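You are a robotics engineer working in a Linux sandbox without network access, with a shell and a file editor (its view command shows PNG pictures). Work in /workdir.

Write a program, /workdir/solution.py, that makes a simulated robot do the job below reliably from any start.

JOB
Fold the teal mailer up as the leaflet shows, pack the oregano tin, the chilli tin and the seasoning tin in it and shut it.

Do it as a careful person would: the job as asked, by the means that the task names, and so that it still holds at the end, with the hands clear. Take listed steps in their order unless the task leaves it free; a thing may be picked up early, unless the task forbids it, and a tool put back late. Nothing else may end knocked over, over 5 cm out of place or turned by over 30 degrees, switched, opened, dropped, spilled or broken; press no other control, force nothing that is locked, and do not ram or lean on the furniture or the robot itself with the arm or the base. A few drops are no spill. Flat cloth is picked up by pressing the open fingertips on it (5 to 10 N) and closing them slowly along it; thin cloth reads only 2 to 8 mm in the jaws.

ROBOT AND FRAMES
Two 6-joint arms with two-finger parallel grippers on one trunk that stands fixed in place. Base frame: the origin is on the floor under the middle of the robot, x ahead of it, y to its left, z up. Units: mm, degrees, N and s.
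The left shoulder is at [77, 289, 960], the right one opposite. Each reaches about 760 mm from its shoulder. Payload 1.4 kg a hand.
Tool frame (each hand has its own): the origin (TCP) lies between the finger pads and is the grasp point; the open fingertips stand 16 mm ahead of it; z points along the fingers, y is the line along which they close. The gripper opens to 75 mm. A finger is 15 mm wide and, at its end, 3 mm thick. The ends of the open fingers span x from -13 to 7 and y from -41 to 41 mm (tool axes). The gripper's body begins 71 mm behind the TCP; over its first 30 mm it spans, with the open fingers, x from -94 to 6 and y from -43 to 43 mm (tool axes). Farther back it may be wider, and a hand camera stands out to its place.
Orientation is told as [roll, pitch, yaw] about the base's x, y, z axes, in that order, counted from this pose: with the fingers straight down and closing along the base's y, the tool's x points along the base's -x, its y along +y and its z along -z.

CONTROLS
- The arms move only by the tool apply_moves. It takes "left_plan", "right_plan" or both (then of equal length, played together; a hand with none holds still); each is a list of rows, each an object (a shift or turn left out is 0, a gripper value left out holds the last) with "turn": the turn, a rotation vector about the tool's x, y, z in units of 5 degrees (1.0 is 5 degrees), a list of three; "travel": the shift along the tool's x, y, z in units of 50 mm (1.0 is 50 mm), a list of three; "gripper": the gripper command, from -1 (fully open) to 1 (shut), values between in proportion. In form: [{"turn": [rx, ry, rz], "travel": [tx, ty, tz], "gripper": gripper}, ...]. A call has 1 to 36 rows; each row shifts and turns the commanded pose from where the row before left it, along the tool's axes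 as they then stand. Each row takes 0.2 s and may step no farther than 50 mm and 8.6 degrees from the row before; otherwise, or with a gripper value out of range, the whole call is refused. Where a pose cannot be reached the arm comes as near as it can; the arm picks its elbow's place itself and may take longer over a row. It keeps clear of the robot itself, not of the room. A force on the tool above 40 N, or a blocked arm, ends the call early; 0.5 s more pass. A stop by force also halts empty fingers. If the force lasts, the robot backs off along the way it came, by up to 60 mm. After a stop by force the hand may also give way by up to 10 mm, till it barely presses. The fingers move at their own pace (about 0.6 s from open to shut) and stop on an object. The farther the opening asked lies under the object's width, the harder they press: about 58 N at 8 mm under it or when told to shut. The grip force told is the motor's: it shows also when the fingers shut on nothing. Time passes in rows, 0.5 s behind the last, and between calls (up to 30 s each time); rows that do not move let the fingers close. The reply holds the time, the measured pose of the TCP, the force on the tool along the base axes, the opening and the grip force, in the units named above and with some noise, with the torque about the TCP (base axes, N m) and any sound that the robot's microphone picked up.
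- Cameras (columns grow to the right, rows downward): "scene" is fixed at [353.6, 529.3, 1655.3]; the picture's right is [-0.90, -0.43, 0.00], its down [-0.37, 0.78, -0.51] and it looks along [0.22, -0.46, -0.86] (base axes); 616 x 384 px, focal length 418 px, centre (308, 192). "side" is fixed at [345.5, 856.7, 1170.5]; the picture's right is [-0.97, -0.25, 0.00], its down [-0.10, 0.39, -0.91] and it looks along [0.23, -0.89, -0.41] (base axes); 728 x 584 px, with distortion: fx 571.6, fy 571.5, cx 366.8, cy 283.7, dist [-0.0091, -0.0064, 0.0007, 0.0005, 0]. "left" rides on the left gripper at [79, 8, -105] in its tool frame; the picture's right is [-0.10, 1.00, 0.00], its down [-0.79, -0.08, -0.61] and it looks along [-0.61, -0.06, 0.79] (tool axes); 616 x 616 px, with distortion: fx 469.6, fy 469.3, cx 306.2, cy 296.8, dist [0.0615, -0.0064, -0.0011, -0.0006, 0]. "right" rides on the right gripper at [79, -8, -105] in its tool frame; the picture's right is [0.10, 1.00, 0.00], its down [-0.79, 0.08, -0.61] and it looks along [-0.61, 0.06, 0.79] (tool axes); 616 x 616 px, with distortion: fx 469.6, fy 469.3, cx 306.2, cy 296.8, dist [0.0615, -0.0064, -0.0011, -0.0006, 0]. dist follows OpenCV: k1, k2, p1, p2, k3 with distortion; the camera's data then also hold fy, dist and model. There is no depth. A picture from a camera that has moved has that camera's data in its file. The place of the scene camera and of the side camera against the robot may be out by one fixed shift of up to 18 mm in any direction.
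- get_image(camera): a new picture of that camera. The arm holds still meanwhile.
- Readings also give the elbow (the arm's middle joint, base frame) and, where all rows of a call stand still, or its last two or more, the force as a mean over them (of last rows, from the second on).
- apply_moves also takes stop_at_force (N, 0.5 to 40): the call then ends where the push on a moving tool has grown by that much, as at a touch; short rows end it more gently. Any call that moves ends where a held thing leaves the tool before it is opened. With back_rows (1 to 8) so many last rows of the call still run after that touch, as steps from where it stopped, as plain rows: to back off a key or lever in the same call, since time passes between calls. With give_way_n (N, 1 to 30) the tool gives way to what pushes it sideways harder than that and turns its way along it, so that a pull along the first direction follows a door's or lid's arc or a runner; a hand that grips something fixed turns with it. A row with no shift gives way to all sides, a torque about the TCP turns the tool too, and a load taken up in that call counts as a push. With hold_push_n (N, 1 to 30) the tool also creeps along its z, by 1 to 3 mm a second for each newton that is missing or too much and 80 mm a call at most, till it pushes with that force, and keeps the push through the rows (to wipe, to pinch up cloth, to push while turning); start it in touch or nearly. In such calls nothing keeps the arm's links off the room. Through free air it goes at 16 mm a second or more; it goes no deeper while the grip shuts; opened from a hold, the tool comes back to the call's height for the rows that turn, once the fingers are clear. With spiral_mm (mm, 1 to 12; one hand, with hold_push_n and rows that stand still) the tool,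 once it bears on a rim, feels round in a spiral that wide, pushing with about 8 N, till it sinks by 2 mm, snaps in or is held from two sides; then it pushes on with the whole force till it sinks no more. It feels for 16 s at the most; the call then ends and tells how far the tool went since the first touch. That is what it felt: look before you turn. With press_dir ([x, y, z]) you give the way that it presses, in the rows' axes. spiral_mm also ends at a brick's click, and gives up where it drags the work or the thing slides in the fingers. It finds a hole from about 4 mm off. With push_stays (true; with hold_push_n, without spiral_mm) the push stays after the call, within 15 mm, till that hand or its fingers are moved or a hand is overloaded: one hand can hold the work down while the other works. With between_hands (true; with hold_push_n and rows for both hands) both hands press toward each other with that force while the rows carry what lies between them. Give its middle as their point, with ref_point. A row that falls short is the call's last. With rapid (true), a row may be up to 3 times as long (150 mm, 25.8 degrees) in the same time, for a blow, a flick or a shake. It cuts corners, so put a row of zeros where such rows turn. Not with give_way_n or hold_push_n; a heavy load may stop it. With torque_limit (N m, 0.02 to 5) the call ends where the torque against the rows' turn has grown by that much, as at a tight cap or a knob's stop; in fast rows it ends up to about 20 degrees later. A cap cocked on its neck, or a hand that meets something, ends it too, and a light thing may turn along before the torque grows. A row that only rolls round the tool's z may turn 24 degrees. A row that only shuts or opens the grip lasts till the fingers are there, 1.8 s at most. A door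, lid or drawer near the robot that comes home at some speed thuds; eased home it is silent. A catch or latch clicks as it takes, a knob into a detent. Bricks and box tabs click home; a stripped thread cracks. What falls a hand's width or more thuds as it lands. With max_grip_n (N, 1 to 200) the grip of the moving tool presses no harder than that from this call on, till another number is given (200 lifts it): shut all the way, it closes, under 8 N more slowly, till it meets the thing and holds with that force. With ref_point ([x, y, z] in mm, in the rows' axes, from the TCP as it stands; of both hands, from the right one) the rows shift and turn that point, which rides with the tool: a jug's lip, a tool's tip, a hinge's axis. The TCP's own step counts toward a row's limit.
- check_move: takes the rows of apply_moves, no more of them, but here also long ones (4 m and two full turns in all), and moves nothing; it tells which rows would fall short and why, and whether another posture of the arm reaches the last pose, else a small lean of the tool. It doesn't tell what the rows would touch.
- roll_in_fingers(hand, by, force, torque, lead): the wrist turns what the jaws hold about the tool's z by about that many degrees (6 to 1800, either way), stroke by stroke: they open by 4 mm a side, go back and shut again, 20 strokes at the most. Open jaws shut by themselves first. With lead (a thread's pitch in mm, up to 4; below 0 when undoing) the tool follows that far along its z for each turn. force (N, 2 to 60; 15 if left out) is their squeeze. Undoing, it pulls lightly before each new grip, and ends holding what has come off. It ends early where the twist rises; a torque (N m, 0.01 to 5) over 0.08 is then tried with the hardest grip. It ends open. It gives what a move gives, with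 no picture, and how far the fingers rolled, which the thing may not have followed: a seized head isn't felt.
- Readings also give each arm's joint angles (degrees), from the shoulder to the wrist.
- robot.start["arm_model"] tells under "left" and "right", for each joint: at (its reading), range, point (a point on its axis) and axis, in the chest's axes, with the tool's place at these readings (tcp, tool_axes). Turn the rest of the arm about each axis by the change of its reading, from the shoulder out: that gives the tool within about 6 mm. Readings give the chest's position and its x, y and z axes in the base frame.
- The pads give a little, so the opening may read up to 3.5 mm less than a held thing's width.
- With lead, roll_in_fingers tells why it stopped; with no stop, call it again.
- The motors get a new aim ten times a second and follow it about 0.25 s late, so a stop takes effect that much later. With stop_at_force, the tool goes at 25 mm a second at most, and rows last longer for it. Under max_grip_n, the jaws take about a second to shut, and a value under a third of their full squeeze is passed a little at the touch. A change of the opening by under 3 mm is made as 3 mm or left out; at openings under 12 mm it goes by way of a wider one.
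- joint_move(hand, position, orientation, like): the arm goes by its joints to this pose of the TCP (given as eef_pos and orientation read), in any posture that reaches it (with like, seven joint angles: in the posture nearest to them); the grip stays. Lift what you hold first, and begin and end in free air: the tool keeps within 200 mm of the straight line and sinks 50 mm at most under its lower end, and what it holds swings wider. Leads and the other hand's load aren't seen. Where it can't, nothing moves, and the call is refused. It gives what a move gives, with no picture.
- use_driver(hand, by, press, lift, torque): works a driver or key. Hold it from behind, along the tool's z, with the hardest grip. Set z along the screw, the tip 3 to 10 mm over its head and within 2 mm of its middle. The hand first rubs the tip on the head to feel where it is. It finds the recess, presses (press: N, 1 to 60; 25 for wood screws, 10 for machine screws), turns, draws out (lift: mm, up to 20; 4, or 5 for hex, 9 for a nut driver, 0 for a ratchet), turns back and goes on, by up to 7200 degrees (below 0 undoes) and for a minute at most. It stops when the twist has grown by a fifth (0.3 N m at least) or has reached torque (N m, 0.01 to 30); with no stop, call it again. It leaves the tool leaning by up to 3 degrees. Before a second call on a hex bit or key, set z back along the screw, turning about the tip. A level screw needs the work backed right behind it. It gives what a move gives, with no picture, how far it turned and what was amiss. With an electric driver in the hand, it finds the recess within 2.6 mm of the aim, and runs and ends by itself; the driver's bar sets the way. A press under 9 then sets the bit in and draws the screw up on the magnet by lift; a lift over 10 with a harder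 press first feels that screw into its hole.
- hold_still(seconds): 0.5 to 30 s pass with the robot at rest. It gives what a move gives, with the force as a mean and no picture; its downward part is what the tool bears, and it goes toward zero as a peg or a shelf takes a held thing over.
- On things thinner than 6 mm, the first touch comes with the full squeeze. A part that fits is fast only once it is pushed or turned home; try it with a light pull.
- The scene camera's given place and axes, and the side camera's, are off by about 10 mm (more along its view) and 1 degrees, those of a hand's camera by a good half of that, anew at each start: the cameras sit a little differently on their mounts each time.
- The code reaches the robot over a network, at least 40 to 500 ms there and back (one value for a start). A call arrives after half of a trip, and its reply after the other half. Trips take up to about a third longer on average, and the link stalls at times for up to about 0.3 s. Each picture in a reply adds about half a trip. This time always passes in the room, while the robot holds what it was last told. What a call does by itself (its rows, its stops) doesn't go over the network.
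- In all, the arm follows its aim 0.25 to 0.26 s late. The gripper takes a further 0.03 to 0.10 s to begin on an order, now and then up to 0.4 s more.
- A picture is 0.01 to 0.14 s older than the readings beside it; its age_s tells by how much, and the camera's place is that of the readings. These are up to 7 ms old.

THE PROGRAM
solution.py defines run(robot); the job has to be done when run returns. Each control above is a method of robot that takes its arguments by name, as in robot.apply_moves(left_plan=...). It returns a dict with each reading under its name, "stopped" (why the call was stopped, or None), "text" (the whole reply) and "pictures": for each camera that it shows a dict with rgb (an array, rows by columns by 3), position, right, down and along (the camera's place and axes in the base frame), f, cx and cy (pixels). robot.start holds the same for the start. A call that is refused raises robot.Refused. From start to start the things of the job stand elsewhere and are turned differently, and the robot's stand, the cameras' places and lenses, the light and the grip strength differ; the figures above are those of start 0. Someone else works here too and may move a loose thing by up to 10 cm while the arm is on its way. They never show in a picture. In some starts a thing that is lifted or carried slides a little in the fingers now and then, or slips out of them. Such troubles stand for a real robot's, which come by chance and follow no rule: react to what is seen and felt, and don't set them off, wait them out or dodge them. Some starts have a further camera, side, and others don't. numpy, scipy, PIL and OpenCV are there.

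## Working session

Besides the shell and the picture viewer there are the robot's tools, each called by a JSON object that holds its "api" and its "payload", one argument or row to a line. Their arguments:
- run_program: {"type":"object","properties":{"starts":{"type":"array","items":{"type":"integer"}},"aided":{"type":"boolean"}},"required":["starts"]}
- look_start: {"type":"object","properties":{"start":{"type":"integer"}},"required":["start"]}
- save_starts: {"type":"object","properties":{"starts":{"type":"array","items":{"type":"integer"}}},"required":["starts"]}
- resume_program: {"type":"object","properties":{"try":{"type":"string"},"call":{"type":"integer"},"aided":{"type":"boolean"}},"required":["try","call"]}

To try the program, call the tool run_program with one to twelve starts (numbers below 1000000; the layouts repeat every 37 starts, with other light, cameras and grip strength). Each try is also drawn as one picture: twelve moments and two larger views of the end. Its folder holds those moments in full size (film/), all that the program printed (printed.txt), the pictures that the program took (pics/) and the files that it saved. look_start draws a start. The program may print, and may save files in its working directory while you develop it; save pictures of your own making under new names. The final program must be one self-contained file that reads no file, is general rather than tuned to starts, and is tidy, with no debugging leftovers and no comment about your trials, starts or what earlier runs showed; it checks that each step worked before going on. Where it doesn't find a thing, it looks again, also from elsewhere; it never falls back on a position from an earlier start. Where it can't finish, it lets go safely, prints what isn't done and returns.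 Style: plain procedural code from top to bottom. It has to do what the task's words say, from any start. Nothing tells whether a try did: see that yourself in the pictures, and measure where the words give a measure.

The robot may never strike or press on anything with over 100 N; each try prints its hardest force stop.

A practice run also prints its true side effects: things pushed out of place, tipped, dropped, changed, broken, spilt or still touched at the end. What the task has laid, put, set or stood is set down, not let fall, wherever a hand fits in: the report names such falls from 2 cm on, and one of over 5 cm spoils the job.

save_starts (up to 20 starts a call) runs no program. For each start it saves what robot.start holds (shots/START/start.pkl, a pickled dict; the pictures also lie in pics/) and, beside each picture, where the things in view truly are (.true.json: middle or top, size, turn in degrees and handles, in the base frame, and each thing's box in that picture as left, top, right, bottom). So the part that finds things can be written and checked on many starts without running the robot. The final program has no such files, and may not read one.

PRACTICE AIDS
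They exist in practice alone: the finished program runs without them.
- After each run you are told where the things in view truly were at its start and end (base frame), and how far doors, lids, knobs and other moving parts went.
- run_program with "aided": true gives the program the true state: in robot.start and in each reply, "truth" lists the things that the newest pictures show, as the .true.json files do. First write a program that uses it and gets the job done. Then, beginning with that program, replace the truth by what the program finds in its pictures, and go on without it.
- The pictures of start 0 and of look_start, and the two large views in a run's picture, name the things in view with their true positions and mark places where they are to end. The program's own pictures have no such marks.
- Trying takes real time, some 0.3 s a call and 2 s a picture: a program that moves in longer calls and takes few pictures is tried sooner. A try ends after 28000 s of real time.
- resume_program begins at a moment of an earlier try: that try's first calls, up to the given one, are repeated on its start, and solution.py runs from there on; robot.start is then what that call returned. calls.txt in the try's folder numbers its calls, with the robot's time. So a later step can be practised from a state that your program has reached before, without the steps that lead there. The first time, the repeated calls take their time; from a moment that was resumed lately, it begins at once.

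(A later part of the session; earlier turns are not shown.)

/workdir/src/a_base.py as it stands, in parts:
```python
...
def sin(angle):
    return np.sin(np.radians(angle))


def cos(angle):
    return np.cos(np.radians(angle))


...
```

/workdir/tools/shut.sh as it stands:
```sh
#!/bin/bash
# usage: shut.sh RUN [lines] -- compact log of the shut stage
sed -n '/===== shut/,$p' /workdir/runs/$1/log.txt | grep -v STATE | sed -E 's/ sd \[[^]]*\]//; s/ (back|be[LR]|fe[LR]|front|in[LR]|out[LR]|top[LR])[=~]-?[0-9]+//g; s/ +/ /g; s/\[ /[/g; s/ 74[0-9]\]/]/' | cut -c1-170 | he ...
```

```bash
cd /workdir; for r in 065_start25 065_start21; do echo == $r; tools/shut.sh $r 48; done; cat src/x_debug.py
```

```text
== 065_start25
===== shut
make_way left 0 [406.4 78.8 -72.5] 10.7 way 14.0 [0. 0.] shut_lid
#576 t1388 R[93.1 -18.8 41.8] F[-0. 1. 2.] w8.7 | M[418 79] y-73 t0 lid=-7 tuck=56 wL~88 wR=88 
#577 t1390 R[93.2 -26.1 88.8] F[1. -2. -2.] w33.7 | M[418 79] y-73 t0 lid=-7 tuck=56 wL~88 wR=88 
#578 t1394 R[423.9 -239.6 182.9] F[-2. -1. -3.] w33.7 | M[418 79] y-73 t0 lid=-7 tuck=56 wL=88 wR=88 
#579 t1397 L[-75.9 -42.7 244. ] F[5. 1. 3.] w0.0 | M[418 79] y-73 t0 lid=-7 tuck=56 wL=88 wR=88 
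#581 t1400 L[-17.6 2.6 267.5] F[-7. -3. -4.] w0.0 | M[418 79] y-73 t0 lid=-7 tuck=56 wL=88 wR=88 
#582 look 353/393 m535 [-1.6 1.4 -0.1](0.8) lid=-4(1.2) tuck=55(0.6) wing L=88(0.5) wing R=87(0.8) | M[418 79] y-73 t0 lid=-7 tuck=56 wL=88 wR=88
#583 t1406 L[19. 74.3 233.5] F[-9. -9. -6.] w62.6 | M[418 79] y-73 t0 lid=-7 tuck=56 wL=88 wR=88 
#584 t1407 L[17.1 73.1 206.9] F[8. 9. 5.] w62.6 | M[418 79] y-73 t0 lid=-7 tuck=61 wL=88 wR=88 
 aim [15. 41.9 203.5] f 0.5 lag 0.3 [2.6 -0.2 -0.3]
#585 t1408 L[18.3 61.3 201. ] F[-7. -7. -3.] w62.4 | M[418 79] y-73 t0 lid=-2 tuck=63 wL=88 wR=88 
 aim [15. 25.5 198.8] f 0.8 lag 2.5 [1.3 -4. -0.8]
#586 t1410 L[18.8 46.2 191.4] F[7. 9. 4.] w65.5 | M[418 79] y-73 t0 lid=3 tuck=70 wL=88 wR=88 
 aim [15. 9.8 191.5] f 1.6 lag 1.1 [0.6 -3.5 -0.4]
#587 t1411 L[18.1 30. 177.3] F[0. 0. 2.] w68.5 | M[418 79] y-73 t0 lid=11 tuck=75 wL=88 wR=88 
 aim [15. -4.7 181.2] f 2.3 lag -1.2 [1.3 -0.8 1.2]
#588 t1412 L[17.7 22.9 165.7] F[2. 1. 2.] w68.6 | M[418 79] y-73 t0 lid=15 tuck=83 wL=88 wR=88 
 aim [15. -12.3 171.1] f 2.7 lag -1.7 [1.6 -1.2 1.5]
#589 t1413 L[17.6 19. 158.5] F[-0. 1. 4.] w65.7 | M[418 79] y-73 t0 lid=17 tuck=90 wL=88 wR=88 
 aim [15. -15.8 161.9] f 3.1 lag 0.5 [1.8 -1.2 -1. ]
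#590 t1414 L[17.7 18.8 155.1] F[-1. 0. 4.] w60.8 | M[418 78] y-73 t0 lid=17 tuck=96 wL=88 wR=88 
 aim [15. -13.8 156.2] f 3.9 lag 2.3 [1.7 -1.2 -3.1]
#591 t1416 L[17.7 18.3 148. ] F[-0. 0. 4.] w55.0 | M[418 78] y-73 t0 lid=18 tuck=107 wL=88 wR=88 
 aim [15. -11.3 151.6] f 5.0 lag 0.0 [1.6 -0.8 -0.4]
#592 t1417 L[16.9 18.8 144.4] F[-4. -3. 4.] w51.1 | M[418 79] y-73 t0 lid=18 tuck=112 wL=88 wR=88 
 aim [15. -8.7 147.9] f 5.6 lag -0.1 [2.3 -0.7 -0.2]
#593 t1418 L[17.7 18. 143. ] F[-3. -2. 4.] w51.1 | M[418 79] y-73 t0 lid=18 tuck=114 wL=88 wR=88 
 aim [15. -8.7 147.9] f 5.6 lag -1.0 [1.5 0.1 1.1]
#594 t1422 R[192.5 -94.3 239.3] F[-1. -7. -2.] w0.0 | M[419 79] y-73 t0 lid=18 tuck=114 wL=88 wR=88 
#595 look 169/218 m271 [-6.9 -3.3 0.6] lid=21(0.4) tuck=114(1.4) | M[419 79] y-73 t0 lid=18 tuck=114 wL=88 wR=88
#596 t1426 L[25.8 13.4 138.6] F[-0. -0. 1.] w45.5 | M[417 78] y-73 t0 lid=19 tuck=118 wL=88 wR=88 
 aim [15. -13.7 143.4] f 2.8 lag -3.5 [-6.3 -3.7 2.3]
#597 look 153/202 m272 [-0.3 -0.9 -0.1] lid=22(0.4) tuck=115(1.5) | M[417 78] y-73 t0 lid=19 tuck=118 wL=88 wR=88
#598 t1429 L[25.8 6.6 134.4] F[6. 8. 3.] w45.6 | M[417 78] y-73 t0 lid=25 tuck=117 wL=88 wR=88 
 aim [15. -21.2 135.9] f 2.8 lag -2.9 [-6.4 -4.4 1.4]
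#599 t1431 L[25.6 -1.4 130. ] F[5. 4. 3.] w45.6 | M[416 78] y-73 t0 lid=30 tuck=116 wL=88 wR=88 
 aim [15. -28. 127.8] f 2.3 lag -1.4 [-6.3 -3.4 0.2]
#600 t1432 L[24.5 -8.2 125.3] F[6. 7. 2.] w45.6 | M[415 78] y-73 t0 lid=35 tuck=116 wL=88 wR=88 
 aim [15. -33.9 118.9] f 2.0 lag 0.5 [-5.2 -2.9 -1.7]
#601 look 157/206 m278 [0.6 -3.4 -0.7] lid=37(0.4) tuck=83(2.7) | M[415 78] y-73 t0 lid=35 tuck=115 wL=88 wR=88
tuck tip -57.8 129.8
#602 t1435 L[19.9 -3. 122.8] F[-1. -2. 1.] w74.8 | M[415 78] y-73 t0 lid=24 tuck=69 wL=88 wR=88 
#603 t1438 L[16.9 -6.6 219.7] F[-3. -2. -2.] w74.6 | M[408 77] y-73 t0 lid=17 tuck=69 wL=88 wR=88 
#604 t1442 L[-408.2 28.8 184.2] F[1. -6. -3.] w74.6 | M[408 77] y-73 t0 lid=17 tuck=69 wL~88 wR=88 
#605 t1444 R[191.1 -91.5 246. ] F[-0. -8. -5.] w0.0 | M[408 77] y-73 t0 lid=17 tuck=69 wL~88 wR=88 
#606 look 215/255 m278 [0.1 -5.7 0.2] lid=20(0.3) tuck=68(0.7) | M[408 77] y-73 t0 lid=17 tuck=69 wL~88 wR=88
#607 t1448 R[432.1 -228. 184.3] F[1. 0. 1.] w0.0 | M[408 77] y-73 t0 lid=17 tuck=69 wL=88 wR~88 
== 065_start21
===== shut
make_way left 0 [409.1 91.9 -59.5] 14.0 way 14.0 [0. 0.] shut_lid
#614 t1481 R[92.5 -19.9 38.5] F[1. -1. 1.] w8.9 | M[414 90] y-60 t0 lid=-6 tuck=57 wL~89 wR=86 
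#615 t1485 L[-391. 105. 183.6] F[0. 4. 1.] w0.0 | M[414 90] y-60 t0 lid=-6 tuck=57 wL~89 wR=86 
#616 t1487 R[92.6 -27.5 85.2] F[-1. 4. -1.] w33.7 | M[414 90] y-60 t0 lid=-6 tuck=57 wL~89 wR=86 
#617 t1491 R[372.1 -338.4 180.8] F[-2. -0. -1.] w33.7 | M[414 90] y-60 t0 lid=-6 tuck=57 wL=89 wR~86 
#618 t1495 L[-95.4 -26.3 243.1] F[-3. -2. -2.] w0.0 | M[414 90] y-60 t0 lid=-6 tuck=57 wL=89 wR=86 
#620 t1499 L[-47.6 39.1 273.6] F[-0. 3. -0.] w0.0 | M[414 90] y-60 t0 lid=-6 tuck=57 wL=89 wR=86 
#621 look 239/265 m802 [-0.3 -0.1 0. ](0.8) lid=-5(1.2) tuck=57(0.8) wing L=89(0.6) wing R=86(0.9) | M[414 90] y-60 t0 lid=-6 tuck=57 wL=89 wR=86
#622 t1506 L[18.7 70.6 228.5] F[3. 4. 2.] w63.0 | M[414 90] y-60 t0 lid=-6 tuck=57 wL=89 wR=86 
#623 t1507 L[18.8 70.5 203. ] F[5. 4. 2.] w63.0 | M[414 90] y-60 t0 lid=-5 tuck=62 wL=89 wR=86 
 aim [15. 39.5 202.6] f 0.6 lag -1.8 [0.7 0.4 1.9]
#624 t1508 L[19.9 60. 199.5] F[1. 2. 0.] w63.0 | M[414 90] y-60 t0 tuck=62 wL=89 wR=86 
 aim [15. 23.5 197.8] f 0.5 lag 1.7 [-0.3 -4.5 -0.2]
#625 t1509 L[20. 43.9 190. ] F[5. 5. 3.] w66.0 | M[414 90] y-60 t0 lid=5 tuck=68 wL=89 wR=86 
 aim [15. 8.2 190.5] f 1.2 lag 0.4 [-0.5 -2.5 -0. ]
#626 t1511 L[19.6 29.4 178.4] F[5. 5. 2.] w69.0 | M[414 90] y-60 t0 lid=10 tuck=74 wL=89 wR=86 
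 aim [15. -5.8 180.3] f 1.7 lag 0.3 [-0.3 -1.1 -0.3]
#627 t1512 L[19.5 21.3 166. ] F[4. 2. 2.] w69.0 | M[414 90] y-60 t0 lid=15 tuck=82 wL=89 wR=86 
 aim [15. -13.1 170.4] f 2.4 lag -0.7 [-0. -0.4 0.6]
#628 t1513 L[19.2 18.9 159.3] F[5. 3. 4.] w66.0 | M[414 90] y-60 t0 lid=16 tuck=89 wL=89 wR=86 
 aim [15. -16.5 161.5] f 3.0 lag 1.2 [0.2 -1.8 -2. ]
#629 t1514 L[18.6 18.4 154.8] F[-2. -3. 3.] w61.1 | M[414 90] y-60 t0 lid=16 tuck=95 wL=89 wR=86 
 aim [15. -14.5 156. ] f 3.9 lag 2.2 [0.8 -1.4 -3.1]
#630 t1515 L[18.5 17.2 148.2] F[0. -1. 4.] w55.4 | M[414 90] y-60 t0 lid=17 tuck=104 wL=89 wR=86 
 aim [15. -12. 151.5] f 4.9 lag 0.5 [0.8 -0.4 -0.7]
#631 t1516 L[18.1 17.2 143.9] F[-4. -4. 3.] w50.5 | M[414 90] y-60 t0 lid=17 tuck=111 wL=89 wR=86 
 aim [15. -9.5 147.9] f 5.6 lag 0.1 [1. 0.3 0.1]
#632 t1518 L[18. 17.5 143.7] F[0. -0. 4.] w50.5 | M[414 90] y-60 t0 lid=18 tuck=112 wL=89 wR=86 
 aim [15. -9.5 147.9] f 5.6 lag -0.2 [1.1 -0. 0.3]
#633 t1522 R[169.7 -102. 232.8] F[-2. -9. -4.] w0.0 | M[414 90] y-60 t0 lid=18 tuck=112 wL=89 wR=86 
#634 look 190/236 m232 [-6.7 1.1 0.2] lid=19(0.4) tuck=112(1.3) | M[414 90] y-60 t0 lid=18 tuck=112 wL=89 wR=86
#635 t1525 L[25.8 9.5 139.2] F[3. 3. 2.] w44.9 | M[414 90] y-60 t0 lid=18 tuck=117 wL=89 wR=86 
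 aim [15. -15.2 141.4] f 2.8 lag -0.7 [-6.5 -1.7 0.1]
#636 look 187/236 m225 [-0.3 0. 0. ] lid=20(0.4) tuck=118(1.3) | M[414 90] y-60 t0 lid=18 tuck=117 wL=89 wR=86
#637 t1529 L[25.6 2.4 135.1] F[8. 5. 4.] w44.9 | M[414 90] y-60 t0 lid=24 tuck=117 wL=89 wR=86 
 aim [15. -23.2 133.8] f 2.8 lag 0.0 [-6.5 -2.5 -1. ]
#638 t1530 L[24.5 -4.6 129.7] F[4. 3. 2.] w44.9 | M[413 90] y-60 t0 lid=29 tuck=117 wL=89 wR=86 
 aim [15. -30.4 125.4] f 2.8 lag 0.5 [-5.6 -2.8 -1.6]
#639 t1531 L[22.6 -11.2 123.3] F[2. 1. 2.] w45.5 | M[412 91] y-60 t0 lid=34 tuck=117 wL=89 wR=87 
 aim [15. -36.8 116.2] f 2.9 lag 1.1 [-3.8 -2.8 -2.2]
#640 look 155/204 m213 [-1.1 -1.1 0. ] lid=36(0.5) tuck=115(1.5) | M[412 91] y-60 t0 lid=34 tuck=117 wL=89 wR=87
#641 t1534 L[21.9 -17.8 115.1] F[-2. 0. 4.] w45.5 | M[410 92] y-60 t0 lid=41 tuck=117 wL=89 wR=88 
 aim [15. -42.6 104.7] f 2.8 lag 1.7 [-3.4 -2.8 -2.9]
#642 t1536 L[18.8 -25. 105.6] F[3. 1. 4.] w46.2 | M[408 93] y-60 t0 lid=48 tuck=115 wL=89 wR=88 
 aim [15. -47.1 92.6] f 3.1 lag 2.7 [-0.5 -1. -3.3]
#643 look 125/176 m194 [-3.2 -1.6 0.1] lid=44(0.5) tuck=103(4.1) | M[408 93] y-60 t0 lid=48 tuck=115 wL=89 wR=88
#644 t1539 L[21.2 -23.6 104.7] F[-2. -0. 0.] w43.6 | M[408 94] y-59 t0 lid=50 tuck=117 wL=89 wR=88 stopped in row 2 (left hand): the held thing left the tool; the command


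import pickle, os, json
np.set_printoptions(precision=1, suppress=True, linewidth=220)
_LOG = open('log.txt', 'w')
DBG = {'n': 0, 'T': {}, 'pic': 0}
def LOG(*a): print(*a, file=_LOG, flush=True)
SHORT = {'front wall': 'front', 'back wall': 'back', 'lid': 'lid', 'tuck flap': 'tuck'}
for _w, _c in (('right', 'R'), ('left', 'L')):
    SHORT.update({_w + ' front ear': 'fe' + _c, _w + ' back ear': 'be' + _c, _w + ' outer wall': 'out' + _c, _w + ' wall top': 'top' + _c,
                  _w + ' inner wall': 'in' + _c, _w + ' lid wing': 'w' + _c, _w + ' wing': 'w' + _c})
def truth_line():
    T = DBG['T']; m = T.get('')
    if m is None: return ''
    return 'M%s y%.0f t%.0f ' % (np.int32(m['centre']), m['yaw'], m['tilt']) + ' '.join('%s%s%.0f' % (n, '=' if t['n'] == DBG['n'] else '~', t['now']) for n, t in sorted(T.items()) if 'now' in t and abs(t['now']) > 1.5)
class Spy:
    def __init__(self, robot):
        self.r = robot; self.start = robot.start; self.Refused = robot.Refused; self.note(robot.start)
    def note(self, r):
        for t in r.get('truth', []):
            n = t['name'].replace('teal mailer', '').strip(); DBG['T'][SHORT.get(n, n)] = dict(t, n=DBG['n'])
    def __getattr__(self, name):
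        def call(**k):
            with open('trace.pkl', 'ab') as f: pickle.dump((DBG['n'], {a: b for a, b in S.items() if a in ('aim', 'place', 'angles', 'holder', 'rest', 'tins')}), f)
            t = __import__('time').time(); r = getattr(self.r, name)(**k); DBG['wait'] = DBG.get('wait', 0) + __import__('time').time() - t
            DBG['n'] += 1; self.note(r)
            if name == 'apply_moves' and 'place' in S and not DBG.get('quiet'):
                F = mailer_frame()[1]; out = []; old = S['reply']; S['reply'] = r
                for h in HANDS:
                    if h + '_plan' in k: out.append('%s%s F%s w%.1f' % (h[0].upper(), tip_now(h, DBG.get('at', TIP))[0], (F.T @ A(*r[h + '_force'])).round(0), r[h + '_width']))
                S['reply'] = old
                bad = ' '.join(l for l in r['text'].split('\n') if 'reach' in l or 'stopped' in l or 'sound' in l or 'heard' in l or 'click' in l)
                LOG('#%d t%.0f' % (DBG['n'], r['time']), *out, '|', truth_line(), bad[:200])
            elif 'heard' in r['text']: LOG('#%d' % DBG['n'], name, [l for l in r['text'].split('\n') if 'heard' in l])
            return r
        return call
def overlay(view, fit=None, k=0, text=''):
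    pic, eye, axes, _ = view
    im = np.ascontiguousarray(pic['rgb'][:, :, ::-1]).copy()
    place, angles = (fit['place'], fit['angles']) if fit else (S['place'], S['angles'])
    if fit: eye, axes = fit['cameras'][k]
    o, F = mailer_frame(place)
    e = visible_edges(pic, F.T @ (eye - o), F.T @ axes, angles); off, found, hidden = find_edges(pic, e, 3)
    for uv, of, f, hd in zip(e['uv'], off, found, hidden):
        cv2.circle(im, tuple(np.int32(uv * 16)), 22, (0, 255, 0) if f and abs(of) < 1.5 else (255, 128, 0) if hd else (0, 0, 255), -1, cv2.LINE_AA, 4)
    cv2.putText(im, text, (4, im.shape[0] - 8), 0, .55, (0, 0, 0), 3); cv2.putText(im, text, (4, im.shape[0] - 8), 0, .55, (255, 255, 255), 1)
    return im
def save_state(tag):
    pickle.dump({k: v for k, v in S.items() if k not in ('robot', 'reply')}, open('state_%s.pkl' % tag, 'wb')); LOG('STATE', tag, 'call', DBG['n'])
def load_state(robot, path, n=0):
    DBG['n'] = n; begin(Spy(robot)); S.update(pickle.load(open(path, 'rb')))
    if 'pose' in vars(robot): robot.pose = dict(S['aim']); DBG['follow'] = 1
def load_at(robot, run, n):
    import glob
    folder = glob.glob('/workdir/runs/%s*' % run)[0]
    load_state(robot, max(glob.glob(folder + '/state_*.pkl'), key=os.path.getmtime), n)
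    f = open(folder + '/trace.pkl', 'rb')
    while True:
        k, small = pickle.load(f)
        if k == n: break
    S.pop('holder', 0), S.pop('rest', 0), S.update(small); save_state('loaded')
def show(*cams):
    if not DBG.get('show'): return
    for c in cams: S['robot'].get_image(camera=c)
    LOG('#%d pic' % DBG['n'], cams, truth_line())
def SEEN(views, fit, *more):
    pickle.dump({'views': [({k: a for k, a in v[0].items() if k not in ('teal', 'light', 'card', 'robot', 'rgb')}, *v[1:]) for v in views], 'jpgs': [cv2.imencode('.jpg', v[0]['rgb'][..., ::-1], [1, 97, cv2.IMWRITE_JPEG_SAMPLING_FACTOR, cv2.IMWRITE_JPEG_SAMPLING_FACTOR_444])[1] for v in views], 'place': S['place'], 'more': more,
                 'truth': {n: t['now'] for n, t in DBG['T'].items() if 'now' in t}, 'by': [f.function for f in __import__('inspect').stack()[2:6]], 'fit': fit}, open('look_%03d.pkl' % DBG['n'], 'wb'))
    for k, v in enumerate(views):
        cv2.imwrite('fit_%03d_%d.jpg' % (DBG['n'], k), overlay(v, fit, k, '#%d %d/%d' % (DBG['n'], fit['good'], fit['seen'])))
    o, F = mailer_frame()
    LOG('#%d look %d/%d m%d' % (DBG['n'], fit['good'], fit['seen'], fit.get('mismatch', 0)), np.r_[(F.T @ A(*(fit['place'] - S['place'])[:2], 0))[:2], fit['place'][2] - S['place'][2]], 'sd', fit['place doubt'],
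        ' '.join('%s=%.0f(%.1f)' % (n, fit['angles'][n], d) for n, d in fit['doubt'].items()), '|', truth_line())
def regauge():
    shift = np.mean([S['error'][h][18:20] for h in HANDS], 0)
    for h in HANDS: S['error'][h][18:20] -= shift
    S['place'][:2] -= shift
def refind(cams):
    views = [snap(c) for c in cams]
    _, x, y, yaw = match_blank(views, S['place'][:2], 60, S['place'][2] + np.arange(-30, 31, 2), 4.)
    fit = fit_mailer(views, A(x, y, yaw), S['angles']); SEEN(views, fit); S['place'] = fit['place']
def truth_room(tray, leaflet, edge):
    n = int(2 * GRID[1] / CELL) + 1; free = np.ones((n, n), np.uint8)
    P = lambda xy: np.int32((xy - GRID[0] + GRID[1]) / CELL)
    cv2.fillPoly(free, [P(placed(A(*tray), np.array([[60, 125], [60, -125], [-60, -125], [-60, 125.]])))], 0)
    free[:, P(A(leaflet, 0))[0]:] = 0; free[P(A(0, 560))[1]:] = 0
    set_room(free == 0, CELLS[..., 0] > leaflet); S['edge'] = edge
def overview(hand='left'):
    c = placed(S['place'], A(0, 50)[None])[0]
    out = unit(np.r_[c - shoulder(hand)[:2], 0]); R = tool_axes(lean(out, 25), -out)
    fly(hand, np.r_[c, TABLE + 190], R, SHUT); refind([hand])
def truth_angles():
    names = {'fe': 'front ear ', 'be': 'back ear ', 'out': 'outer ', 'top': 'top ', 'in': 'inner ', 'w': 'wing '}
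    for n, t in DBG['T'].items():
        if 'now' in t: S['angles'][n if n in PANELS else names[n[:-1]] + n[-1]] = t['now']
def DRAW(views):
    layers = []
    for own in views.values():
        for pic, eye, axes, _ in own:
            im = top_view(pic, eye, axes, pic['rgb'][..., ::-1], *GRID, CELL, TABLE); ok = top_view(pic, eye, axes, 1 - pic['robot'], *GRID, CELL, TABLE) > .99
            im[~ok] = np.nan; layers.append(im)
    import warnings; warnings.simplefilter('ignore')
    im = np.nan_to_num(np.nanmedian(layers, 0)); im[S['room'][0] < 0] = im[S['room'][0] < 0] * .6 + A(0, 0, 100); im[S['room'][1] < 0] = im[S['room'][1] < 0] * .6 + A(100, 0, 0)
    im[:, abs(CELLS[0, :, 0] - S['edge']) < 2] = (0, 255, 0); cv2.imwrite('map.png', np.uint8(im[::-1]))
NAMES = 'bearings layout back front sideR sideL pack wingR wingL tuck shut'.split()
RESUMES = {}
def RESUME(robot):
    DBG['t'] = __import__('time').time()
    if robot.start['time'] < 5:
        begin(Spy(robot)); return 0
    load_at(robot, RESUMES['run'], RESUMES['call']); return NAMES.index(RESUMES['step'])
def STEP_DONE(k):
    import time
    LOG('OK %s #%d %.0fs wait %.0f cpu %.0f' % (NAMES[k], DBG['n'], time.time() - DBG['t'], DBG.get('wait', 0), time.process_time())); save_state(NAMES[k]); DBG['t'] = time.time()
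def SHOW_TRUTH():
    if DBG['T']: print(truth_line())
```

```bash
cd /workdir; cat > tools/closing.py <<'EOF'
import re, sys, glob, numpy as np
for run in sys.argv[1:]:
  for d in sorted(glob.glob('/workdir/runs/%s*' % run)):
    try: txt = open(d + '/log.txt').read()
    except: continue
    if '===== shut' not in txt: continue
    txt = txt.split('===== shut')[1]
    out, m0 = [], None
    started = False; tips = 0
    for l in txt.split('\n'):
        m = re.search(r'M\[ *(-?\d+) +(-?\d+) +\d+\] y(-?\d+)', l)
        if l.startswith('tuck tip'): out.append('<%s>' % l[9:]); tips += 1
        if not m: continue
        x, y, yaw = map(float, m.groups())
        if m0 is None: m0 = (x, y, yaw)
        c, s = np.cos(np.radians(m0[2])), np.sin(np.radians(m0[2]))
        dx, dy = c * (x - m0[0]) + s * (y - m0[1]), -s * (x - m0[0]) + c * (y - m0[1])
        tr = l.split('|')[1]
        g = lambda n, t=tr: (re.search(n + r'[=~](-?\d+)', t) or [0, '0'])[1]
        if ' look ' in l and 'wing' not in l: started = True
        if not started: continue
        if ' look ' in l:
            sh = re.search(r'm\d+ \[([^\]]*)\]', l)[1].split()
            out.append('(%s/%s %.0f,%.0f)' % (g('lid', l), g('tuck', l), float(sh[0]), float(sh[1])))
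            if tips: break
        elif ' L[' in l: out.append('%s/%s[%.0f,%.0f]%s' % (g('lid'), g('tuck'), dx, dy, '!' if 'stopped' in l else ''))
    print(d.split('/')[-1], 'back', g('back'), ' '.join(out))
EOF
python3 tools/closing.py 064 065; grep -n "def swing" -A32 src/e_fold.py
```

```text
064_start11 back 91 (21/113 -2,1) 22/115[2,5] (24/115 2,2) 26/115[2,5] 31/115[2,5] 36/115[2,5] (38/112 0,0) 42/115[2,5] 49/115[2,5] (52/113 0,-0) 54/114[2,5] 58/114[2,5] 63/113[2,5] (76/113 1,-1) <-44.2 37.3> 77/100[2,4] 91/88[-2,-3] 91/88[-2,-3] 91/88[-2,-3] (87/89 -3,-6)
064_start14 back 91 (23/112 -4,-2) 18/119[-0,3] (24/116 -0,-0) 23/119[-0,3] 29/119[1,3] 33/118[-0,-1] (39/115 -1,-3) 41/117[-2,-3] 48/117[-3,-4] (55/113 -2,-4) 55/115[-5,-7] 59/113[-7,-8] 65/111[-7,-8] (69/114 -2,-6) <-43.4 54.6> 65/104[-8,-10] 91/88[-13,-18] 91/88[-13,-18] 91/88[-13,-18] (89/94 -8,-6)
064_start16 back 91 (-8/55 5,3) -8/55[-13,-17] -8/55[-13,-17] (-6/53 -1,-1) -8/55[-13,-17] -8/61[-13,-17] -4/64[-13,-17] 3/70[-13,-17] 9/73[-13,-17] 15/80[-13,-17] 17/87[-13,-17] 17/96[-13,-17] 17/103[-13,-16] 18/112[-13,-16] 18/112[-13,-16] (22/112 -3,-2) 21/117[-13,-16] (25/116 -0,-0) 26/117[-13,-16] 30/116[-13,-16] 35/116[-13,-16] (39/114 0,0) 41/116[-13,-16] 48/115[-13,-16] (53/113 -0,-1) 53/114[-14,-18] 58/113[-14,-18] 63/110[-15,-19] (53/112 -2,-3) 70/108[-16,-19] 68/109[-16,-19] 67/117[-15,-18] (67/113 -0,1) <-46.0 56.1> 68/103[-17,-22] 91/88[-22,-29] 91/88[-22,-29] 91/88[-22,-29] (88/89 -7,-10)
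064_start17 back 91 (18/113 -7,-2) 19/122[-1,0] (20/115 -2,-1) 25/122[-1,0] 31/122[-4,-2] 36/122[-5,-5] (37/118 -3,-6) 44/120[-9,-10] 50/120[-9,-10] (51/119 -5,-5) 60/115[-15,-18] 65/113[-17,-19] 70/110[-17,-18] (72/110 -9,-6) <-49.6 43.1> 75/101[-18,-21] 91/88[-21,-27] 91/88[-21,-27] 91/88[-21,-27] (86/88 -3,-10)
064_start19 back 91 (-7/56 1,2) -9/56[-19,-20] -9/56[-19,-20] (-7/55 -1,-0) -9/56[-19,-20] -8/58[-19,-20] -4/64[-19,-20] 2/69[-19,-20] 11/71[-19,-20] 14/80[-19,-20] 16/90[-19,-20] 17/99[-19,-20] 17/107[-19,-20] 19/115[-19,-20] 19/116[-19,-20] (21/114 -5,-2) 19/117[-19,-19] (22/114 0,1) 24/117[-19,-19] 29/116[-19,-19] 35/115[-19,-20] (38/111 -0,0) 42/116[-19,-21] 50/116[-21,-23] (45/102 -2,-2) 54/119[-24,-24] 57/121[-26,-24] (50/112 -3,-2) 62/120[-27,-24] 69/118[-28,-22] 72/119[-28,-22] (74/115 -3,-0) <-43.1 41.5> 74/101[-29,-25] 91/88[-34,-31] 91/88[-34,-31] 91/88[-34,-31] (87/87 -5,-6)
064_start20 back 91 (20/112 -4,-2) 19/116[-0,1] (20/118 -0,0) 25/116[-0,1] 31/115[-0,1] 36/115[0,0] (37/112 -0,-0) 38/115[-1,1] 38/115[-1,1] (39/111 0,-0) 39/116[-1,-0] 39/116[-1,-0] (40/112 -1,-1) 39/116[-1,-0] 39/116[-1,-0] 39/116[-1,-0] (40/112 0,-0) 39/116[-1,-0] 39/116[-1,-0] 39/116[-1,-0] (40/112 -0,0) <-42.1 102.9> 30/68[-2,-1] 30/68[-2,-1] 21/68[-11,-12] (23/68 -10,-12)
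065_start18 back 91 (22/109 -6,1) 20/118[-0,2] (23/114 -0,1) 24/118[-0,2] 29/118[-0,2] 34/118[-0,2] (37/113 2,-1) 40/118[-2,2] 48/116[-2,2] (42/112 -2,-1) 49/117[-3,2]! 60/114[-7,0] (42/112 -6,0) 67/112[-12,1] 70/111[-11,4]! 70/114[-9,11] (73/112 -1,9) <-46.1 44.7> 74/101[-10,7] 91/88[-15,-1] 91/88[-15,-1] 91/88[-15,-1] (87/87 -4,-12)
065_start21 back 91 (19/112 -7,1) 18/117[0,0] (20/118 -0,0) 24/117[0,0] 29/117[-1,-1] 34/117[-2,-1] (36/115 -1,-1) 41/117[-4,-2] 48/115[-6,-4] (44/103 -3,-2) 50/117[-6,-3]! 60/114[-11,-4] (44/84 -5,-0) <-65.8 112.6> 49/70[-12,-2] 26/66[-11,-10] 26/66[-11,-10] (29/65 0,-6)
065_start22 back 91 (-2/56 1,3) -6/56[-16,-24] -6/56[-16,-24] (-2/54 -2,-0) -6/56[-16,-24] -5/59[-16,-24] 0/63[-16,-24] 4/71[-16,-24] 10/75[-16,-24] 14/81[-16,-24] 16/92[-16,-24] 17/100[-16,-23] 17/105[-16,-22] 19/112[-16,-21] 19/113[-16,-21] (24/110 -6,2) 14/124[-15,-23] (19/117 -0,-1) 20/123[-15,-23] 26/123[-15,-23] 32/123[-17,-25] (37/117 -2,-3) 37/124[-18,-27] 42/123[-18,-27] 46/122[-19,-29] (52/118 -2,-3) 55/120[-23,-31] 62/118[-24,-31] 70/115[-26,-32] (76/106 -7,-2) 71/116[-28,-32]! (78/109 -2,2) <-46.2 35.6> 78/99[-28,-33] 91/88[-30,-35] 91/88[-30,-35] 91/88[-30,-35] (88/94 -2,-4)
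065_start24 back 91 (21/110 -6,2) 18/115[0,1] (21/116 -0,1) 24/115[0,1] 30/115[0,1] 36/115[0,1] (39/114 0,0) 42/115[-2,2] 48/114[-3,2] (52/112 -2,-0) 55/112[-6,2] 60/110[-10,2] 66/109[-10,2] (80/82 -8,1) <-72.1 33.5> 50/69[-11,3] 31/64[-11,0] 29/64[-12,0] (31/65 -1,-3)
065_start25 back 91 (21/114 -7,-3) 19/118[1,-1] (22/115 -0,-1) 25/117[1,-1] 30/116[0,-2] 35/116[0,-3] (37/83 1,-3) <-57.8 129.8> 24/69[0,-3] 17/69[-1,-10] 17/69[-1,-10] (20/68 0,-6)
065_start26 back 91 (21/110 -4,1) 20/116[0,2] (21/116 -0,0) 25/116[0,2] 29/116[0,2] 35/116[0,2] (35/114 1,-0) 40/116[-0,1] 44/115[-2,1] 49/114[-2,0] (51/114 -5,-1) 55/112[-7,1] 61/108[-8,1] 68/105[-9,2] (68/102 -4,1) <-58.4 51.2> 56/69[-9,2] 30/63[-8,-1] 31/65[-25,28] (29/66 -15,22)
065_start27 back 91 (20/113 -4,1) 19/118[0,1] (22/114 -0,0) 25/118[0,1] 30/118[0,1] 36/117[0,1] (38/111 1,-1) 42/118[0,0] 49/121[-1,-2] (51/87 -0,-2) <-66.9 98.8> 39/71[-0,-1] 26/71[-1,-9] 26/71[-1,-9] (29/69 1,-7)
065_start28 back 91 (19/111 -5,-2) 22/115[-0,2] (22/116 -0,1) 26/115[-0,2] 31/115[-0,2] 36/114[-1,2] (36/112 -1,-0) 43/114[-3,1] 50/113[-3,1] (52/113 -2,0) 56/112[-8,1] 60/111[-11,0] 66/110[-11,0] (67/111 -8,-0) <-50.0 51.9> 71/103[-12,1] 91/88[-17,-6] 91/88[-17,-6] 91/88[-17,-6] (91/85 -4,-7)
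065_start29 back 91 (17/110 -6,-0) 22/115[-0,2] (21/111 -0,1) 27/117[-0,2] 27/125[-1,-2] 32/125[-1,-2] (31/116 -1,-4) 39/124[-4,-7] 44/124[-5,-8] 51/122[-7,-8] (51/119 -6,-6) 59/119[-13,-14] 63/117[-15,-14] 69/116[-15,-14] (69/119 -8,-6) <-42.7 46.1> 71/103[-16,-16] 91/88[-18,-20] 91/88[-18,-20] 91/88[-18,-20] (84/94 -2,-6)
065_start30 back 91 (19/113 -3,-3) 18/120[3,-3] (19/121 3,-4) 25/120[3,-3] 31/119[4,-7] 36/119[6,-10] (37/116 3,-6) 44/118[5,-11] 51/116[5,-12] (40/109 0,-2) 57/115[4,-16] 62/114[5,-15]! (63/114 -1,-3) 69/108[4,-17] (69/104 0,-2) <-55.5 49.2> 70/103[3,-20] 91/88[-5,-27] 91/88[-4,-27] 91/88[-4,-27] (85/98 -7,-11)
065_start4 back 91 (20/118 -4,-3) 18/116[0,0] (20/118 -1,-0) 24/116[1,-2] 30/115[1,-4] 36/115[1,-4] (39/113 3,-5) 43/114[1,-8] 49/114[-1,-9] (52/115 -5,-4) 57/112[-3,-14] 62/111[-5,-14] 67/108[-5,-14] (69/101 -4,-5) <-57.7 52.4> 67/104[-6,-18] 91/88[-12,-23] 91/88[-12,-23] 91/88[-12,-23] (86/89 -2,-9)
84:def swing(hand, path, most, shift=0 * Z):
85-    """Pushes a flap through waypoints, correcting force and aim by how the fingertip keeps up; gives the aim's last shift."""
86-    extra = 0.
87-    for w in path:
88-        expected, normal = np.linalg.norm(w['force']), unit(w['force'])
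89-        force = np.clip(expected + extra, 0, most)
90-        braced(hand, [{**w, 'point': w['point'] + shift, 'force': force * normal}])
91-        miss = w['point'] + given(w['point']) - tip_now(hand, w['at'], force * normal)[0]
92-        extra = force - expected + np.clip(.18 * miss @ normal, -.9, .9)
93-        shift = np.clip(shift + np.clip(.5 * (miss - miss @ normal * normal), -2.5, 2.5), -9, 9)
94-        LOG('   aim', w['point'], 'f %.1f lag %.1f' % (force, miss @ normal), miss)
95-    return shift
96-
97-
98-def wall_path(name, x, angles, load=1.):
99-    """The way of a fingertip on the outer face of the front or back wall."""
100-    sign, reach = (1, 110) if name == 'back' else (-1, 106)
101-    return [step_to(np.maximum(on(name, {name: angle}, x, sign * reach, -2), (-999, -999, 4)),
102-                    tool_axes(lean(-sign * Y, np.interp(angle, (50, 80, 110, 135, 155), (52, 42, 50, 50, 33))), -X), rows=2,
103-                    force=load * (2.3 + angle / 21 + .4 * max(angle - 132, 0)) * inward(name, {name: angle})) for angle in angles]
104-
105-
106-def overfold(hand, name, x, start, end=155, most=24):
107-    """Folds the front or back wall far over and holds it there, so that it springs back to upright."""
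108-    if name == 'back' or start > 25:
109-        braced(hand, wall_path(name, x, [start - 20], 0))
110-    swing(hand, wall_path(name, x, np.r_[np.arange(start, 128, 11), np.linspace(133, end, 6)]), most)
111-    call('hold_still', seconds=12)
112-    way = wall_path(name, x, np.linspace(end, 70, 6), 0)
113-    braced(hand, way + [step_to(way[-1]['point'] * (1, 2.1, .8), way[-1]['axes'])])
114-
115-
116-def tip_back(hand):
```

```bash
cd /workdir; cat src/d_place.py; tail -32 runs/065_start23/log.txt | cut -c1-220
```

```text
# ---------------------------------------------------------------- moving the mailer about

CELL = 5.
GRID = A(500, 80), 600
CELLS = GRID[0] + np.dstack(np.meshgrid(*[np.arange(-GRID[1], GRID[1] + 1, CELL)] * 2))


def room_at(points, low=True):
    """How far points are, seen from above, from anything on the table or, where they are not low, from anything tall."""
    index = np.int32(np.clip(np.round((points[..., :2] - GRID[0] + GRID[1]) / CELL), 0, len(CELLS) - 1))
    return S['room'][np.where(low, 0, 1), index[..., 1], index[..., 0]]


def set_room(taken, tall):
    depth = lambda layer: cv2.distanceTransform(np.uint8(layer), cv2.DIST_L2, 5) * CELL
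    S['room'] = np.array([depth(~layer) - depth(layer) for layer in (taken, tall)])


def map_room(views):
    """Maps the table's near edge and what stands on the table: all that has not the colour of the table round the blank."""
    outline = cKDTree(placed(S['place'], np.concatenate(list(FACES.values())))).query(CELLS)[0]
    bare = seen = 0
    for own in views.values():
        tints, clear = [], []
        for pic, eye, axes, _ in own:
            rgb = cv2.GaussianBlur(np.float32(pic['rgb']), (0, 0), 1.5) + 1
            laid = lambda layer: top_view(pic, eye, axes, layer, *GRID, CELL, TABLE)
            tints.append(laid(np.log(rgb[..., ::2] / rgb[..., 1:2])))
            clear.append((laid(1 - pic['robot']) > .99) & (np.linalg.norm(CELLS - eye[:2], axis=-1) < 2.2 * (eye[2] - TABLE)))
        tints, clear = np.array(tints), np.array(clear)
        table = np.median(tints[clear & (outline > 15) & (outline < 60) & (CELLS[..., 0] > S['place'][0])], 0)
        bare = bare + (clear & (np.linalg.norm(tints - table, axis=-1) < .55 * np.linalg.norm(table))).sum(0)
        seen = seen + clear.sum(0)
    free = bare > .4 * seen
    x, known = CELLS[0, :, 0], (seen > 0) & (outline > 15) & (abs(CELLS[..., 1] - 150) < 400)
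    S['edge'] = x[(x < S['place'][0]) & ((free & known).sum(0) < .5 * known.sum(0) + 2)].max()
    taken = cv2.morphologyEx(np.uint8(~free & (outline > 15) & (x > S['edge'] + 15)), cv2.MORPH_OPEN, np.ones((4, 4), np.uint8)) > 0
    tall = taken & (x > S['place'][0] + 120)
    taken |= x < 100
    for spot in S['tins'].values():
        tall &= np.linalg.norm(CELLS - spot, axis=-1) > 100
    set_room(taken, tall)


def placed(places, points):
    """Where points of the mailer's frame lie on the table for each of many places."""
    c, s = cos(places[..., 2:]), sin(places[..., 2:])
    return np.stack([places[..., :1] + c * points[..., 0] - s * points[..., 1], places[..., 1:2] + s * points[..., 0] + c * points[..., 1]], -1)


def card_points(angles, every=3):
    """The corners of all panels and points along their rims, in the mailer's frame."""
    return np.concatenate([np.r_[PANELS[name][3], EDGES[name][0][::every, :2]] @ R.T[:2] + t for name, (R, t) in panel_poses(angles).items()])


def room_for(places, points):
    """How much room the mailer has at each of many places, to other things and to the table's edge."""
    return np.minimum(room_at(placed(places, points), points[:, 2] < 35).min(-1), places[..., 0] - S['edge'] - 60)


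def reach(hand, places, plan):
    """The least room to its limits that a hand has along waypoints, for each of many places of the mailer."""
    c, s, zero = cos(places[:, 2]), sin(places[:, 2]), np.zeros(len(places))
    F = np.stack([c, -s, zero, s, c, zero, zero, zero, zero + 1], -1).reshape(-1, 3, 3)
    least = np.inf
    for w in plan:
        p, R = np.c_[places[:, :2], zero + TABLE] + F @ (w['point'] - w['axes'] @ w['at']), F @ w['axes']
        points = p[:, None] + np.r_[HAND_POINTS, [w['at']]] @ np.swapaxes(R, 1, 2)
        room = room_at(points, points[..., 2] < TABLE + 35).min(-1)
        least = np.minimum(least, np.minimum(margin(hand, p, R), room))
    return least


PLACES = np.stack(np.meshgrid(np.arange(260, 581, 15.), np.arange(0, 381, 15.), np.arange(-130, 25, 7.)), -1).reshape(-1, 3)


def fitness(places, plans):
    """The least room that the mailer and the hands with these waypoints have, for each of many places."""
    return np.min([room_for(places, card_points(S['angles'], 5))] + [reach(hand, places, plan) for hand, plan in plans.items()], 0)


def apart(places, goal):
    return np.hypot(*(places[..., :2] - goal[:2]).T).T + 2.2 * abs(wrap(places[..., 2] - goal[2]))


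def pushes():
    """Pushes on the flat blank's rim: the point, its outward normal, and the blank's places on the way, in its own frame."""
    points, normals, cut = (np.concatenate([EDGES[name][k][1::3] for name in PANELS]) for k in range(3))
    outlines = [np.float32(panel[3]) for panel in PANELS.values()]
    outside = lambda p: -max(cv2.pointPolygonTest(outline, tuple(p), True) for outline in outlines)
    centre, radius = A(0, 48), 160.
    found = []
    for point, normal in zip(points[cut, :2], normals[cut, :2]):
        if outside(point + 24 * normal) > 22 and all(abs(outside(point + 8 * normal + s * normal[::-1] * (1, -1)) - 8) < 1.5 for s in (-9, 9)):
            for slant in (-25, 0, 25):
                force, arm = -Rz(slant)[:2, :2] @ normal, point - centre
                spin = (arm[0] * force[1] - arm[1] * force[0]) / radius ** 2 + 1e-7
                speed = np.linalg.norm(force + spin * A(-arm[1], arm[0]))
                pivot = centre + A(-force[1], force[0]) / spin
                yaws = np.degrees(spin / speed) * np.arange(0, 201, 20.)
                found.append((point, normal, np.array([[*(pivot - Rz(yaw)[:2, :2] @ pivot), yaw] for yaw in yaws])))
    return map(np.array, zip(*found))


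def pushing_pose(hand, places, point, normal, side, off=4., height=0.):
    """The TCP poses with the shut fingers' flat side at a point of the rim, leaning along the rim where the reach needs it."""
    level = lambda xy: np.concatenate([xy, 0 * xy[..., :1]], -1)
    tip = level(placed(places, (point + off * normal)[..., None, :])[..., 0, :]) + (TABLE + height) * Z
    out = level(placed(places * (0, 0, 1), normal[..., None, :])[..., 0, :])
    along, arm = np.cross(Z, out), level((tip - shoulder(hand))[..., :2])
    far = np.clip((np.linalg.norm(arm, axis=-1, keepdims=True) - 420) / 250, 0, .35)
    R = tool_axes(-Z - .12 * out + far * along * (along * unit(arm)).sum(-1, keepdims=True), side * along)
    return tip - R @ TIP, R


def best_push(goal, hands=HANDS):
    """The first of up to three pushes that bring the flat blank nearest to a place."""
    points, normals, ways = pushes()
    rim = card_points({}, 4)
    least = min(8, room_for(S['place'], rim))
    beam, best = [(S['place'], None, 0.)], (apart(S['place'], goal), None)
    for depth in range(3):
        ends = []
        for place, first, spent in beam:
            places = np.dstack([placed(place, ways[..., :2].reshape(-1, 2)).reshape(*ways.shape[:2], 2), place[2] + ways[..., 2]])
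            fine = room_for(places, rim) >= least
            for hand, side in ((h, s) for h in hands for s in (1, -1)):
                p, R = pushing_pose(hand, places, points[:, None], normals[:, None], side, 10.)
                able = fine & (room_at(p) > 25) & (p[..., 0] > S['edge'] + 8) & (margin(hand, p, R) > 6)
                costs = np.where(np.minimum.accumulate(able, 1), apart(places, goal), np.inf)
                costs = costs[:, 1:] + spent + 12 + .6 * np.arange(len(ways[0]) - 1)
                for k in np.argsort(costs, None)[:100]:
                    i, j = np.unravel_index(k, costs.shape)
                    ends.append((costs[i, j], places[i, j + 1], first or (hand, points[i], normals[i], side, places[i, :j + 2]), spent + 12 + .6 * j))
        beam = []
        for cost, place, first, spent in sorted(ends, key=lambda end: end[0]):
            if cost < best[0]:
                best = cost, first
            if np.isfinite(cost) and len(beam) < 14 and all(apart(place, other[0]) > 45 for other in beam):
                beam.append((place, first, spent))
    return best[1]


def push(hand, point, normal, side, way):
    """Pushes the flat blank by its rim with the shut fingertips, which slide lightly on the table."""
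    def pose(place, off, height, press=0., drag=0.):
        force = -press * Z - drag * Rz(place[2]) @ A(*normal, 0)
        return (*bearing(hand, *pushing_pose(hand, place, point, normal, side, off, height), force), SHUT)

    fly(hand, *pose(way[0], 12, 50)[:2], SHUT)
    move({hand: [pose(way[0], 12, 8), (*pose(way[0], 12, 0, 2), 3)] + [(*pose(place, 3, 0, 2, 2), 2) for place in way]
          + [(*pose(way[-1], 12, 3), 3), pose(way[-1], 18, 60)]})
    S['place'] = way[-1]


def find_blank():
    """Finds the flat blank in all cameras, and then more exactly from above."""
    _, x, y, yaw = match_blank([snap(camera) for camera in ('scene', 'left', 'right')], (420, 120), 300, np.arange(-180, 180, 5), 8.)
    S['place'] = A(x, y, yaw)
    beyond = CELLS[..., 0] > placed(S['place'], card_points({}))[:, 0].max() - 15
    set_room(beyond, beyond)
    park('right', SHUT)
    fly('left', A(min(x, 400) - 20, y, TABLE + 200), tool_axes(lean(X, 5), -X), SHUT)
    view = (*snap('left')[:3], (12., 3.))
    _, x, y, yaw = match_blank([view], S['place'][:2], 100, yaw + np.arange(-16, 17, 2), 4.)
    fit = fit_mailer([view], A(x, y, yaw), {})
    S['place'] = fit['place']
    LOG('blank', S['place'], fit['good'], fit['seen'], truth_line())
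    return fit['good'] > max(60, .6 * fit['seen'])


def see_blank(hand='left'):
    inspect(hand, A(0, 50, 0), Rz(-S['place'][2]) @ A(.25, 0, -1), slack=(15., 6.), distance=400.)


def level_out(hands):
    """Turns and shifts the picture of the room so that these arms' feet are, on the whole, where they ought to be."""
    yaw = np.mean([S['error'][hand][23] for hand in hands])
    feet = {hand: Rz(-yaw) @ (shoulder(hand) + S['error'][hand][18:21]) - shoulder(hand) for hand in hands}
    shift = np.mean(list(feet.values()), 0) * (1, 1, 0)
    for hand in hands:
        S['error'][hand][18:24] = *(feet[hand] - shift), *turn_of(Rz(-yaw) @ turn(S['error'][hand][21:24]))
    S['place'] = A(*(Rz(-yaw) @ mailer_frame()[0] - shift)[:2], S['place'][2] - yaw)
    return True


def look_round(hand, spots):
    """Looks at these spots of the table; gives those views, after the ones that the arm was calibrated with."""
    for spot in spots:
        survey(hand, A(*spot, TABLE), A((spot[0] - 280) / 600, 0, -1), 400.)
        S['pictures'][hand].append(snap(hand)[0])
    return [hand_view(hand, pic) for pic in S['pictures'].pop(hand)]


def draw_blank_nearer():
    """Pushes the blank toward the right arm with the left hand."""
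    map_room({'left': look_round('left', ((560, 450), (580, 130), (400, -100)))})
    see_blank()
    places = PLACES[room_for(PLACES, card_points({}, 5)) > 10]
    stroke = len(places) and best_push(places[np.argmin(apart(places, A(390, 150, S['place'][2])))], ['left'])
    LOG('nearer', stroke and stroke[4][-1])
    if stroke:
        push(*stroke)


def get_bearings():
    """Calibrates both arms on the blank, anew if it was moved meanwhile, and maps the table and the tins."""
    for attempt in range(6):
        S['error'] = {hand: ERROR_MEAN.copy() for hand in HANDS}
        if find_blank() and calibrate('left') and level_out(['left']):
            if len(viewpoints('right')) < 70 - 25 * attempt:
                draw_blank_nearer()
            elif park('left') and calibrate('right') and level_out(HANDS):
                park('right')
                place = S['place']
                see_blank()
                if apart(S['place'], place) < 7:
                    break
        park('left')
    else:
        raise GiveUp('the blank is not found')
    views = {}
    for hand, spots in (('left', ((580, 130), (560, 450), (300, 450))), ('right', ((300, -150), (450, -280), (600, -130)))):
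        views[hand] = look_round(hand, spots)
        park(hand)
    for name in TINS:
        spot, score = max((match_tin(view, name, A(500, -180), 300) for view in views['right'][-3:]), key=lambda match: match[1])
        LOG(name, spot, '%.2f' % score, DBG['T'].get(name, {}).get('centre'))
        if score > .24:
            S['tins'][name] = spot
    map_room(views)
    DRAW(views)


def lay_out():
    """Pushes the flat blank to a place where the hands can raise its back and front walls."""
    plans = wall_plans()
    scores = fitness(PLACES, plans)
    goal = PLACES[np.argmax(np.minimum(scores, 24) - .015 * apart(PLACES, S['place']))]
    LOG('goal', goal, 'best %.1f' % scores.max(), 'edge', S['edge'])
    for attempt in range(18):
        see_blank()
        LOG('at', S['place'], '%.1f' % fitness(S['place'][None], plans)[0])
        if fitness(S['place'][None], plans)[0] > min(10, scores.max() - 4) - attempt / 3:
            return
        stroke = best_push(goal)
        if stroke is None:
            return
        LOG('push', stroke[0], stroke[1], stroke[2], stroke[3], stroke[4][-1], len(stroke[4]))
        if stroke[0] == 'right':
            park('left')
        push(*stroke)
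        if stroke[0] == 'right':
            park('right')
 [  0.     0.23   0.07  -5.77  -1.65  -2.46  -0.    -0.    -0.     0.     0.    -0.     0.     0.03   0.07   0.41   0.49   0.11 -14.8    3.2    1.95  -0.32  -0.69   0.11  -0.01   3.29 -12.82  -0.35   0.32  -0.04]
#56 t127 R[ 27.2 538.4 183.7] F[ 2. -2. -2.] w0.0 | M[388 127 741] y172 t0  
#57 t131 L[ 58.6  14.8 215.8] F[ 5. -1. -3.] w0.0 | M[388 127 741] y172 t0  
#58 look 162/163 m89 [ 0.4  1.1 -0.1] sd [1.5 1.6 0.3]  | M[388 127 741] y172 t0 
#59 t134 L[-42.4  -8.  267.7] F[ 7. -0. -4.] w0.0 | M[388 127 741] y172 t0  
#61 t138 L[ -34.3 -334.9  187.8] F[ 5.  7. -2.] w0.0 | M[388 127 741] y172 t0  
#63 t141 L[ 133.6 -310.5  205.6] F[-4. -5.  1.] w0.0 | M[388 127 741] y172 t0  
#65 t146 L[ 138.  -333.   184.2] F[-3. -6.  2.] w0.0 | M[388 127 741] y172 t0  
   fly right size 45 lack 0 ends [ 5.5 30.9] ['survey', 'look_round', 'get_bearings']
#66 t151 R[ 79.8 326.5 193.6] F[ 0.  0. -0.] w0.0 | M[388 127 741] y172 t0  
#68 t154 R[-38.1 418.9 221.3] F[-4.  0.  2.] w0.0 | M[388 127 741] y172 t0  
#70 t156 R[-124.7  288.   235.4] F[ 3. -0. -1.] w0.0 | M[388 127 741] y172 t0  
#72 t161 R[ 24.8 537.5 184.5] F[-3. -1.  1.] w0.0 | M[388 127 741] y172 t0  
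oregano tin [ 519. -235.] 0.75 [502.0, -242.0, 753.0]
chilli tin [ 507. -313.] 0.85 [490.0, -319.0, 753.0]
seasoning tin [ 494. -388.] 0.27 [477.0, -396.0, 753.0]
OK bearings #72 192s wait 162 cpu 18
STATE bearings call 72
===== layout
goal [395. 135. -11.] best 19.0 edge 205.0
#73 t167 L[ 59.   14.3 214.8] F[ 8. -3. -3.] w0.0 | M[388 127 741] y172 t0  
#74 look 161/162 m83 [ 0.   0.1 -0.1] sd [1.5 1.6 0.3]  | M[388 127 741] y172 t0 
at [397.8 130.8 172.7] -169.3
push right [ 81.4 274.5] [1.  0.2] 1 [432.  124.5 205.7] 11
#75 t174 L[ 137.  -332.3  184.9] F[-2. -5.  1.] w0.0 | M[388 127 741] y172 t0  
   fly right size 45 lack 0 ends [ 5.5 44.2] ['push', 'lay_out', 'run']
#76 t179 R[ 92.1 276.8  49.2] F[-2. -4. -3.] w0.0 | M[388 127 741] y172 t0  
#77 t186 R[-102.2  288.9   56.1] F[ 1.  1. -2.] w0.0 | M[390 128 741] y174 t0  
#78 t193 R[342.  418.4 184.2] F[-3.  1.  2.] w0.0 | M[390 128 741] y174 t0  
#79 t198 L[ 69.7  35.7 186.1] F[ 0. -6. -1.] w0.0 | M[390 128 741] y174 t0  
#80 look 7/197 m464 [ 39.  -16.4 -43.1] sd [2.1 2.2 0.5]  | M[390 128 741] y174 t0 
#81 t201 L[ 46.6  73.5 218.9] F[ 0. -5. -1.] w0.0 | M[390 128 741] y174 t0  
```

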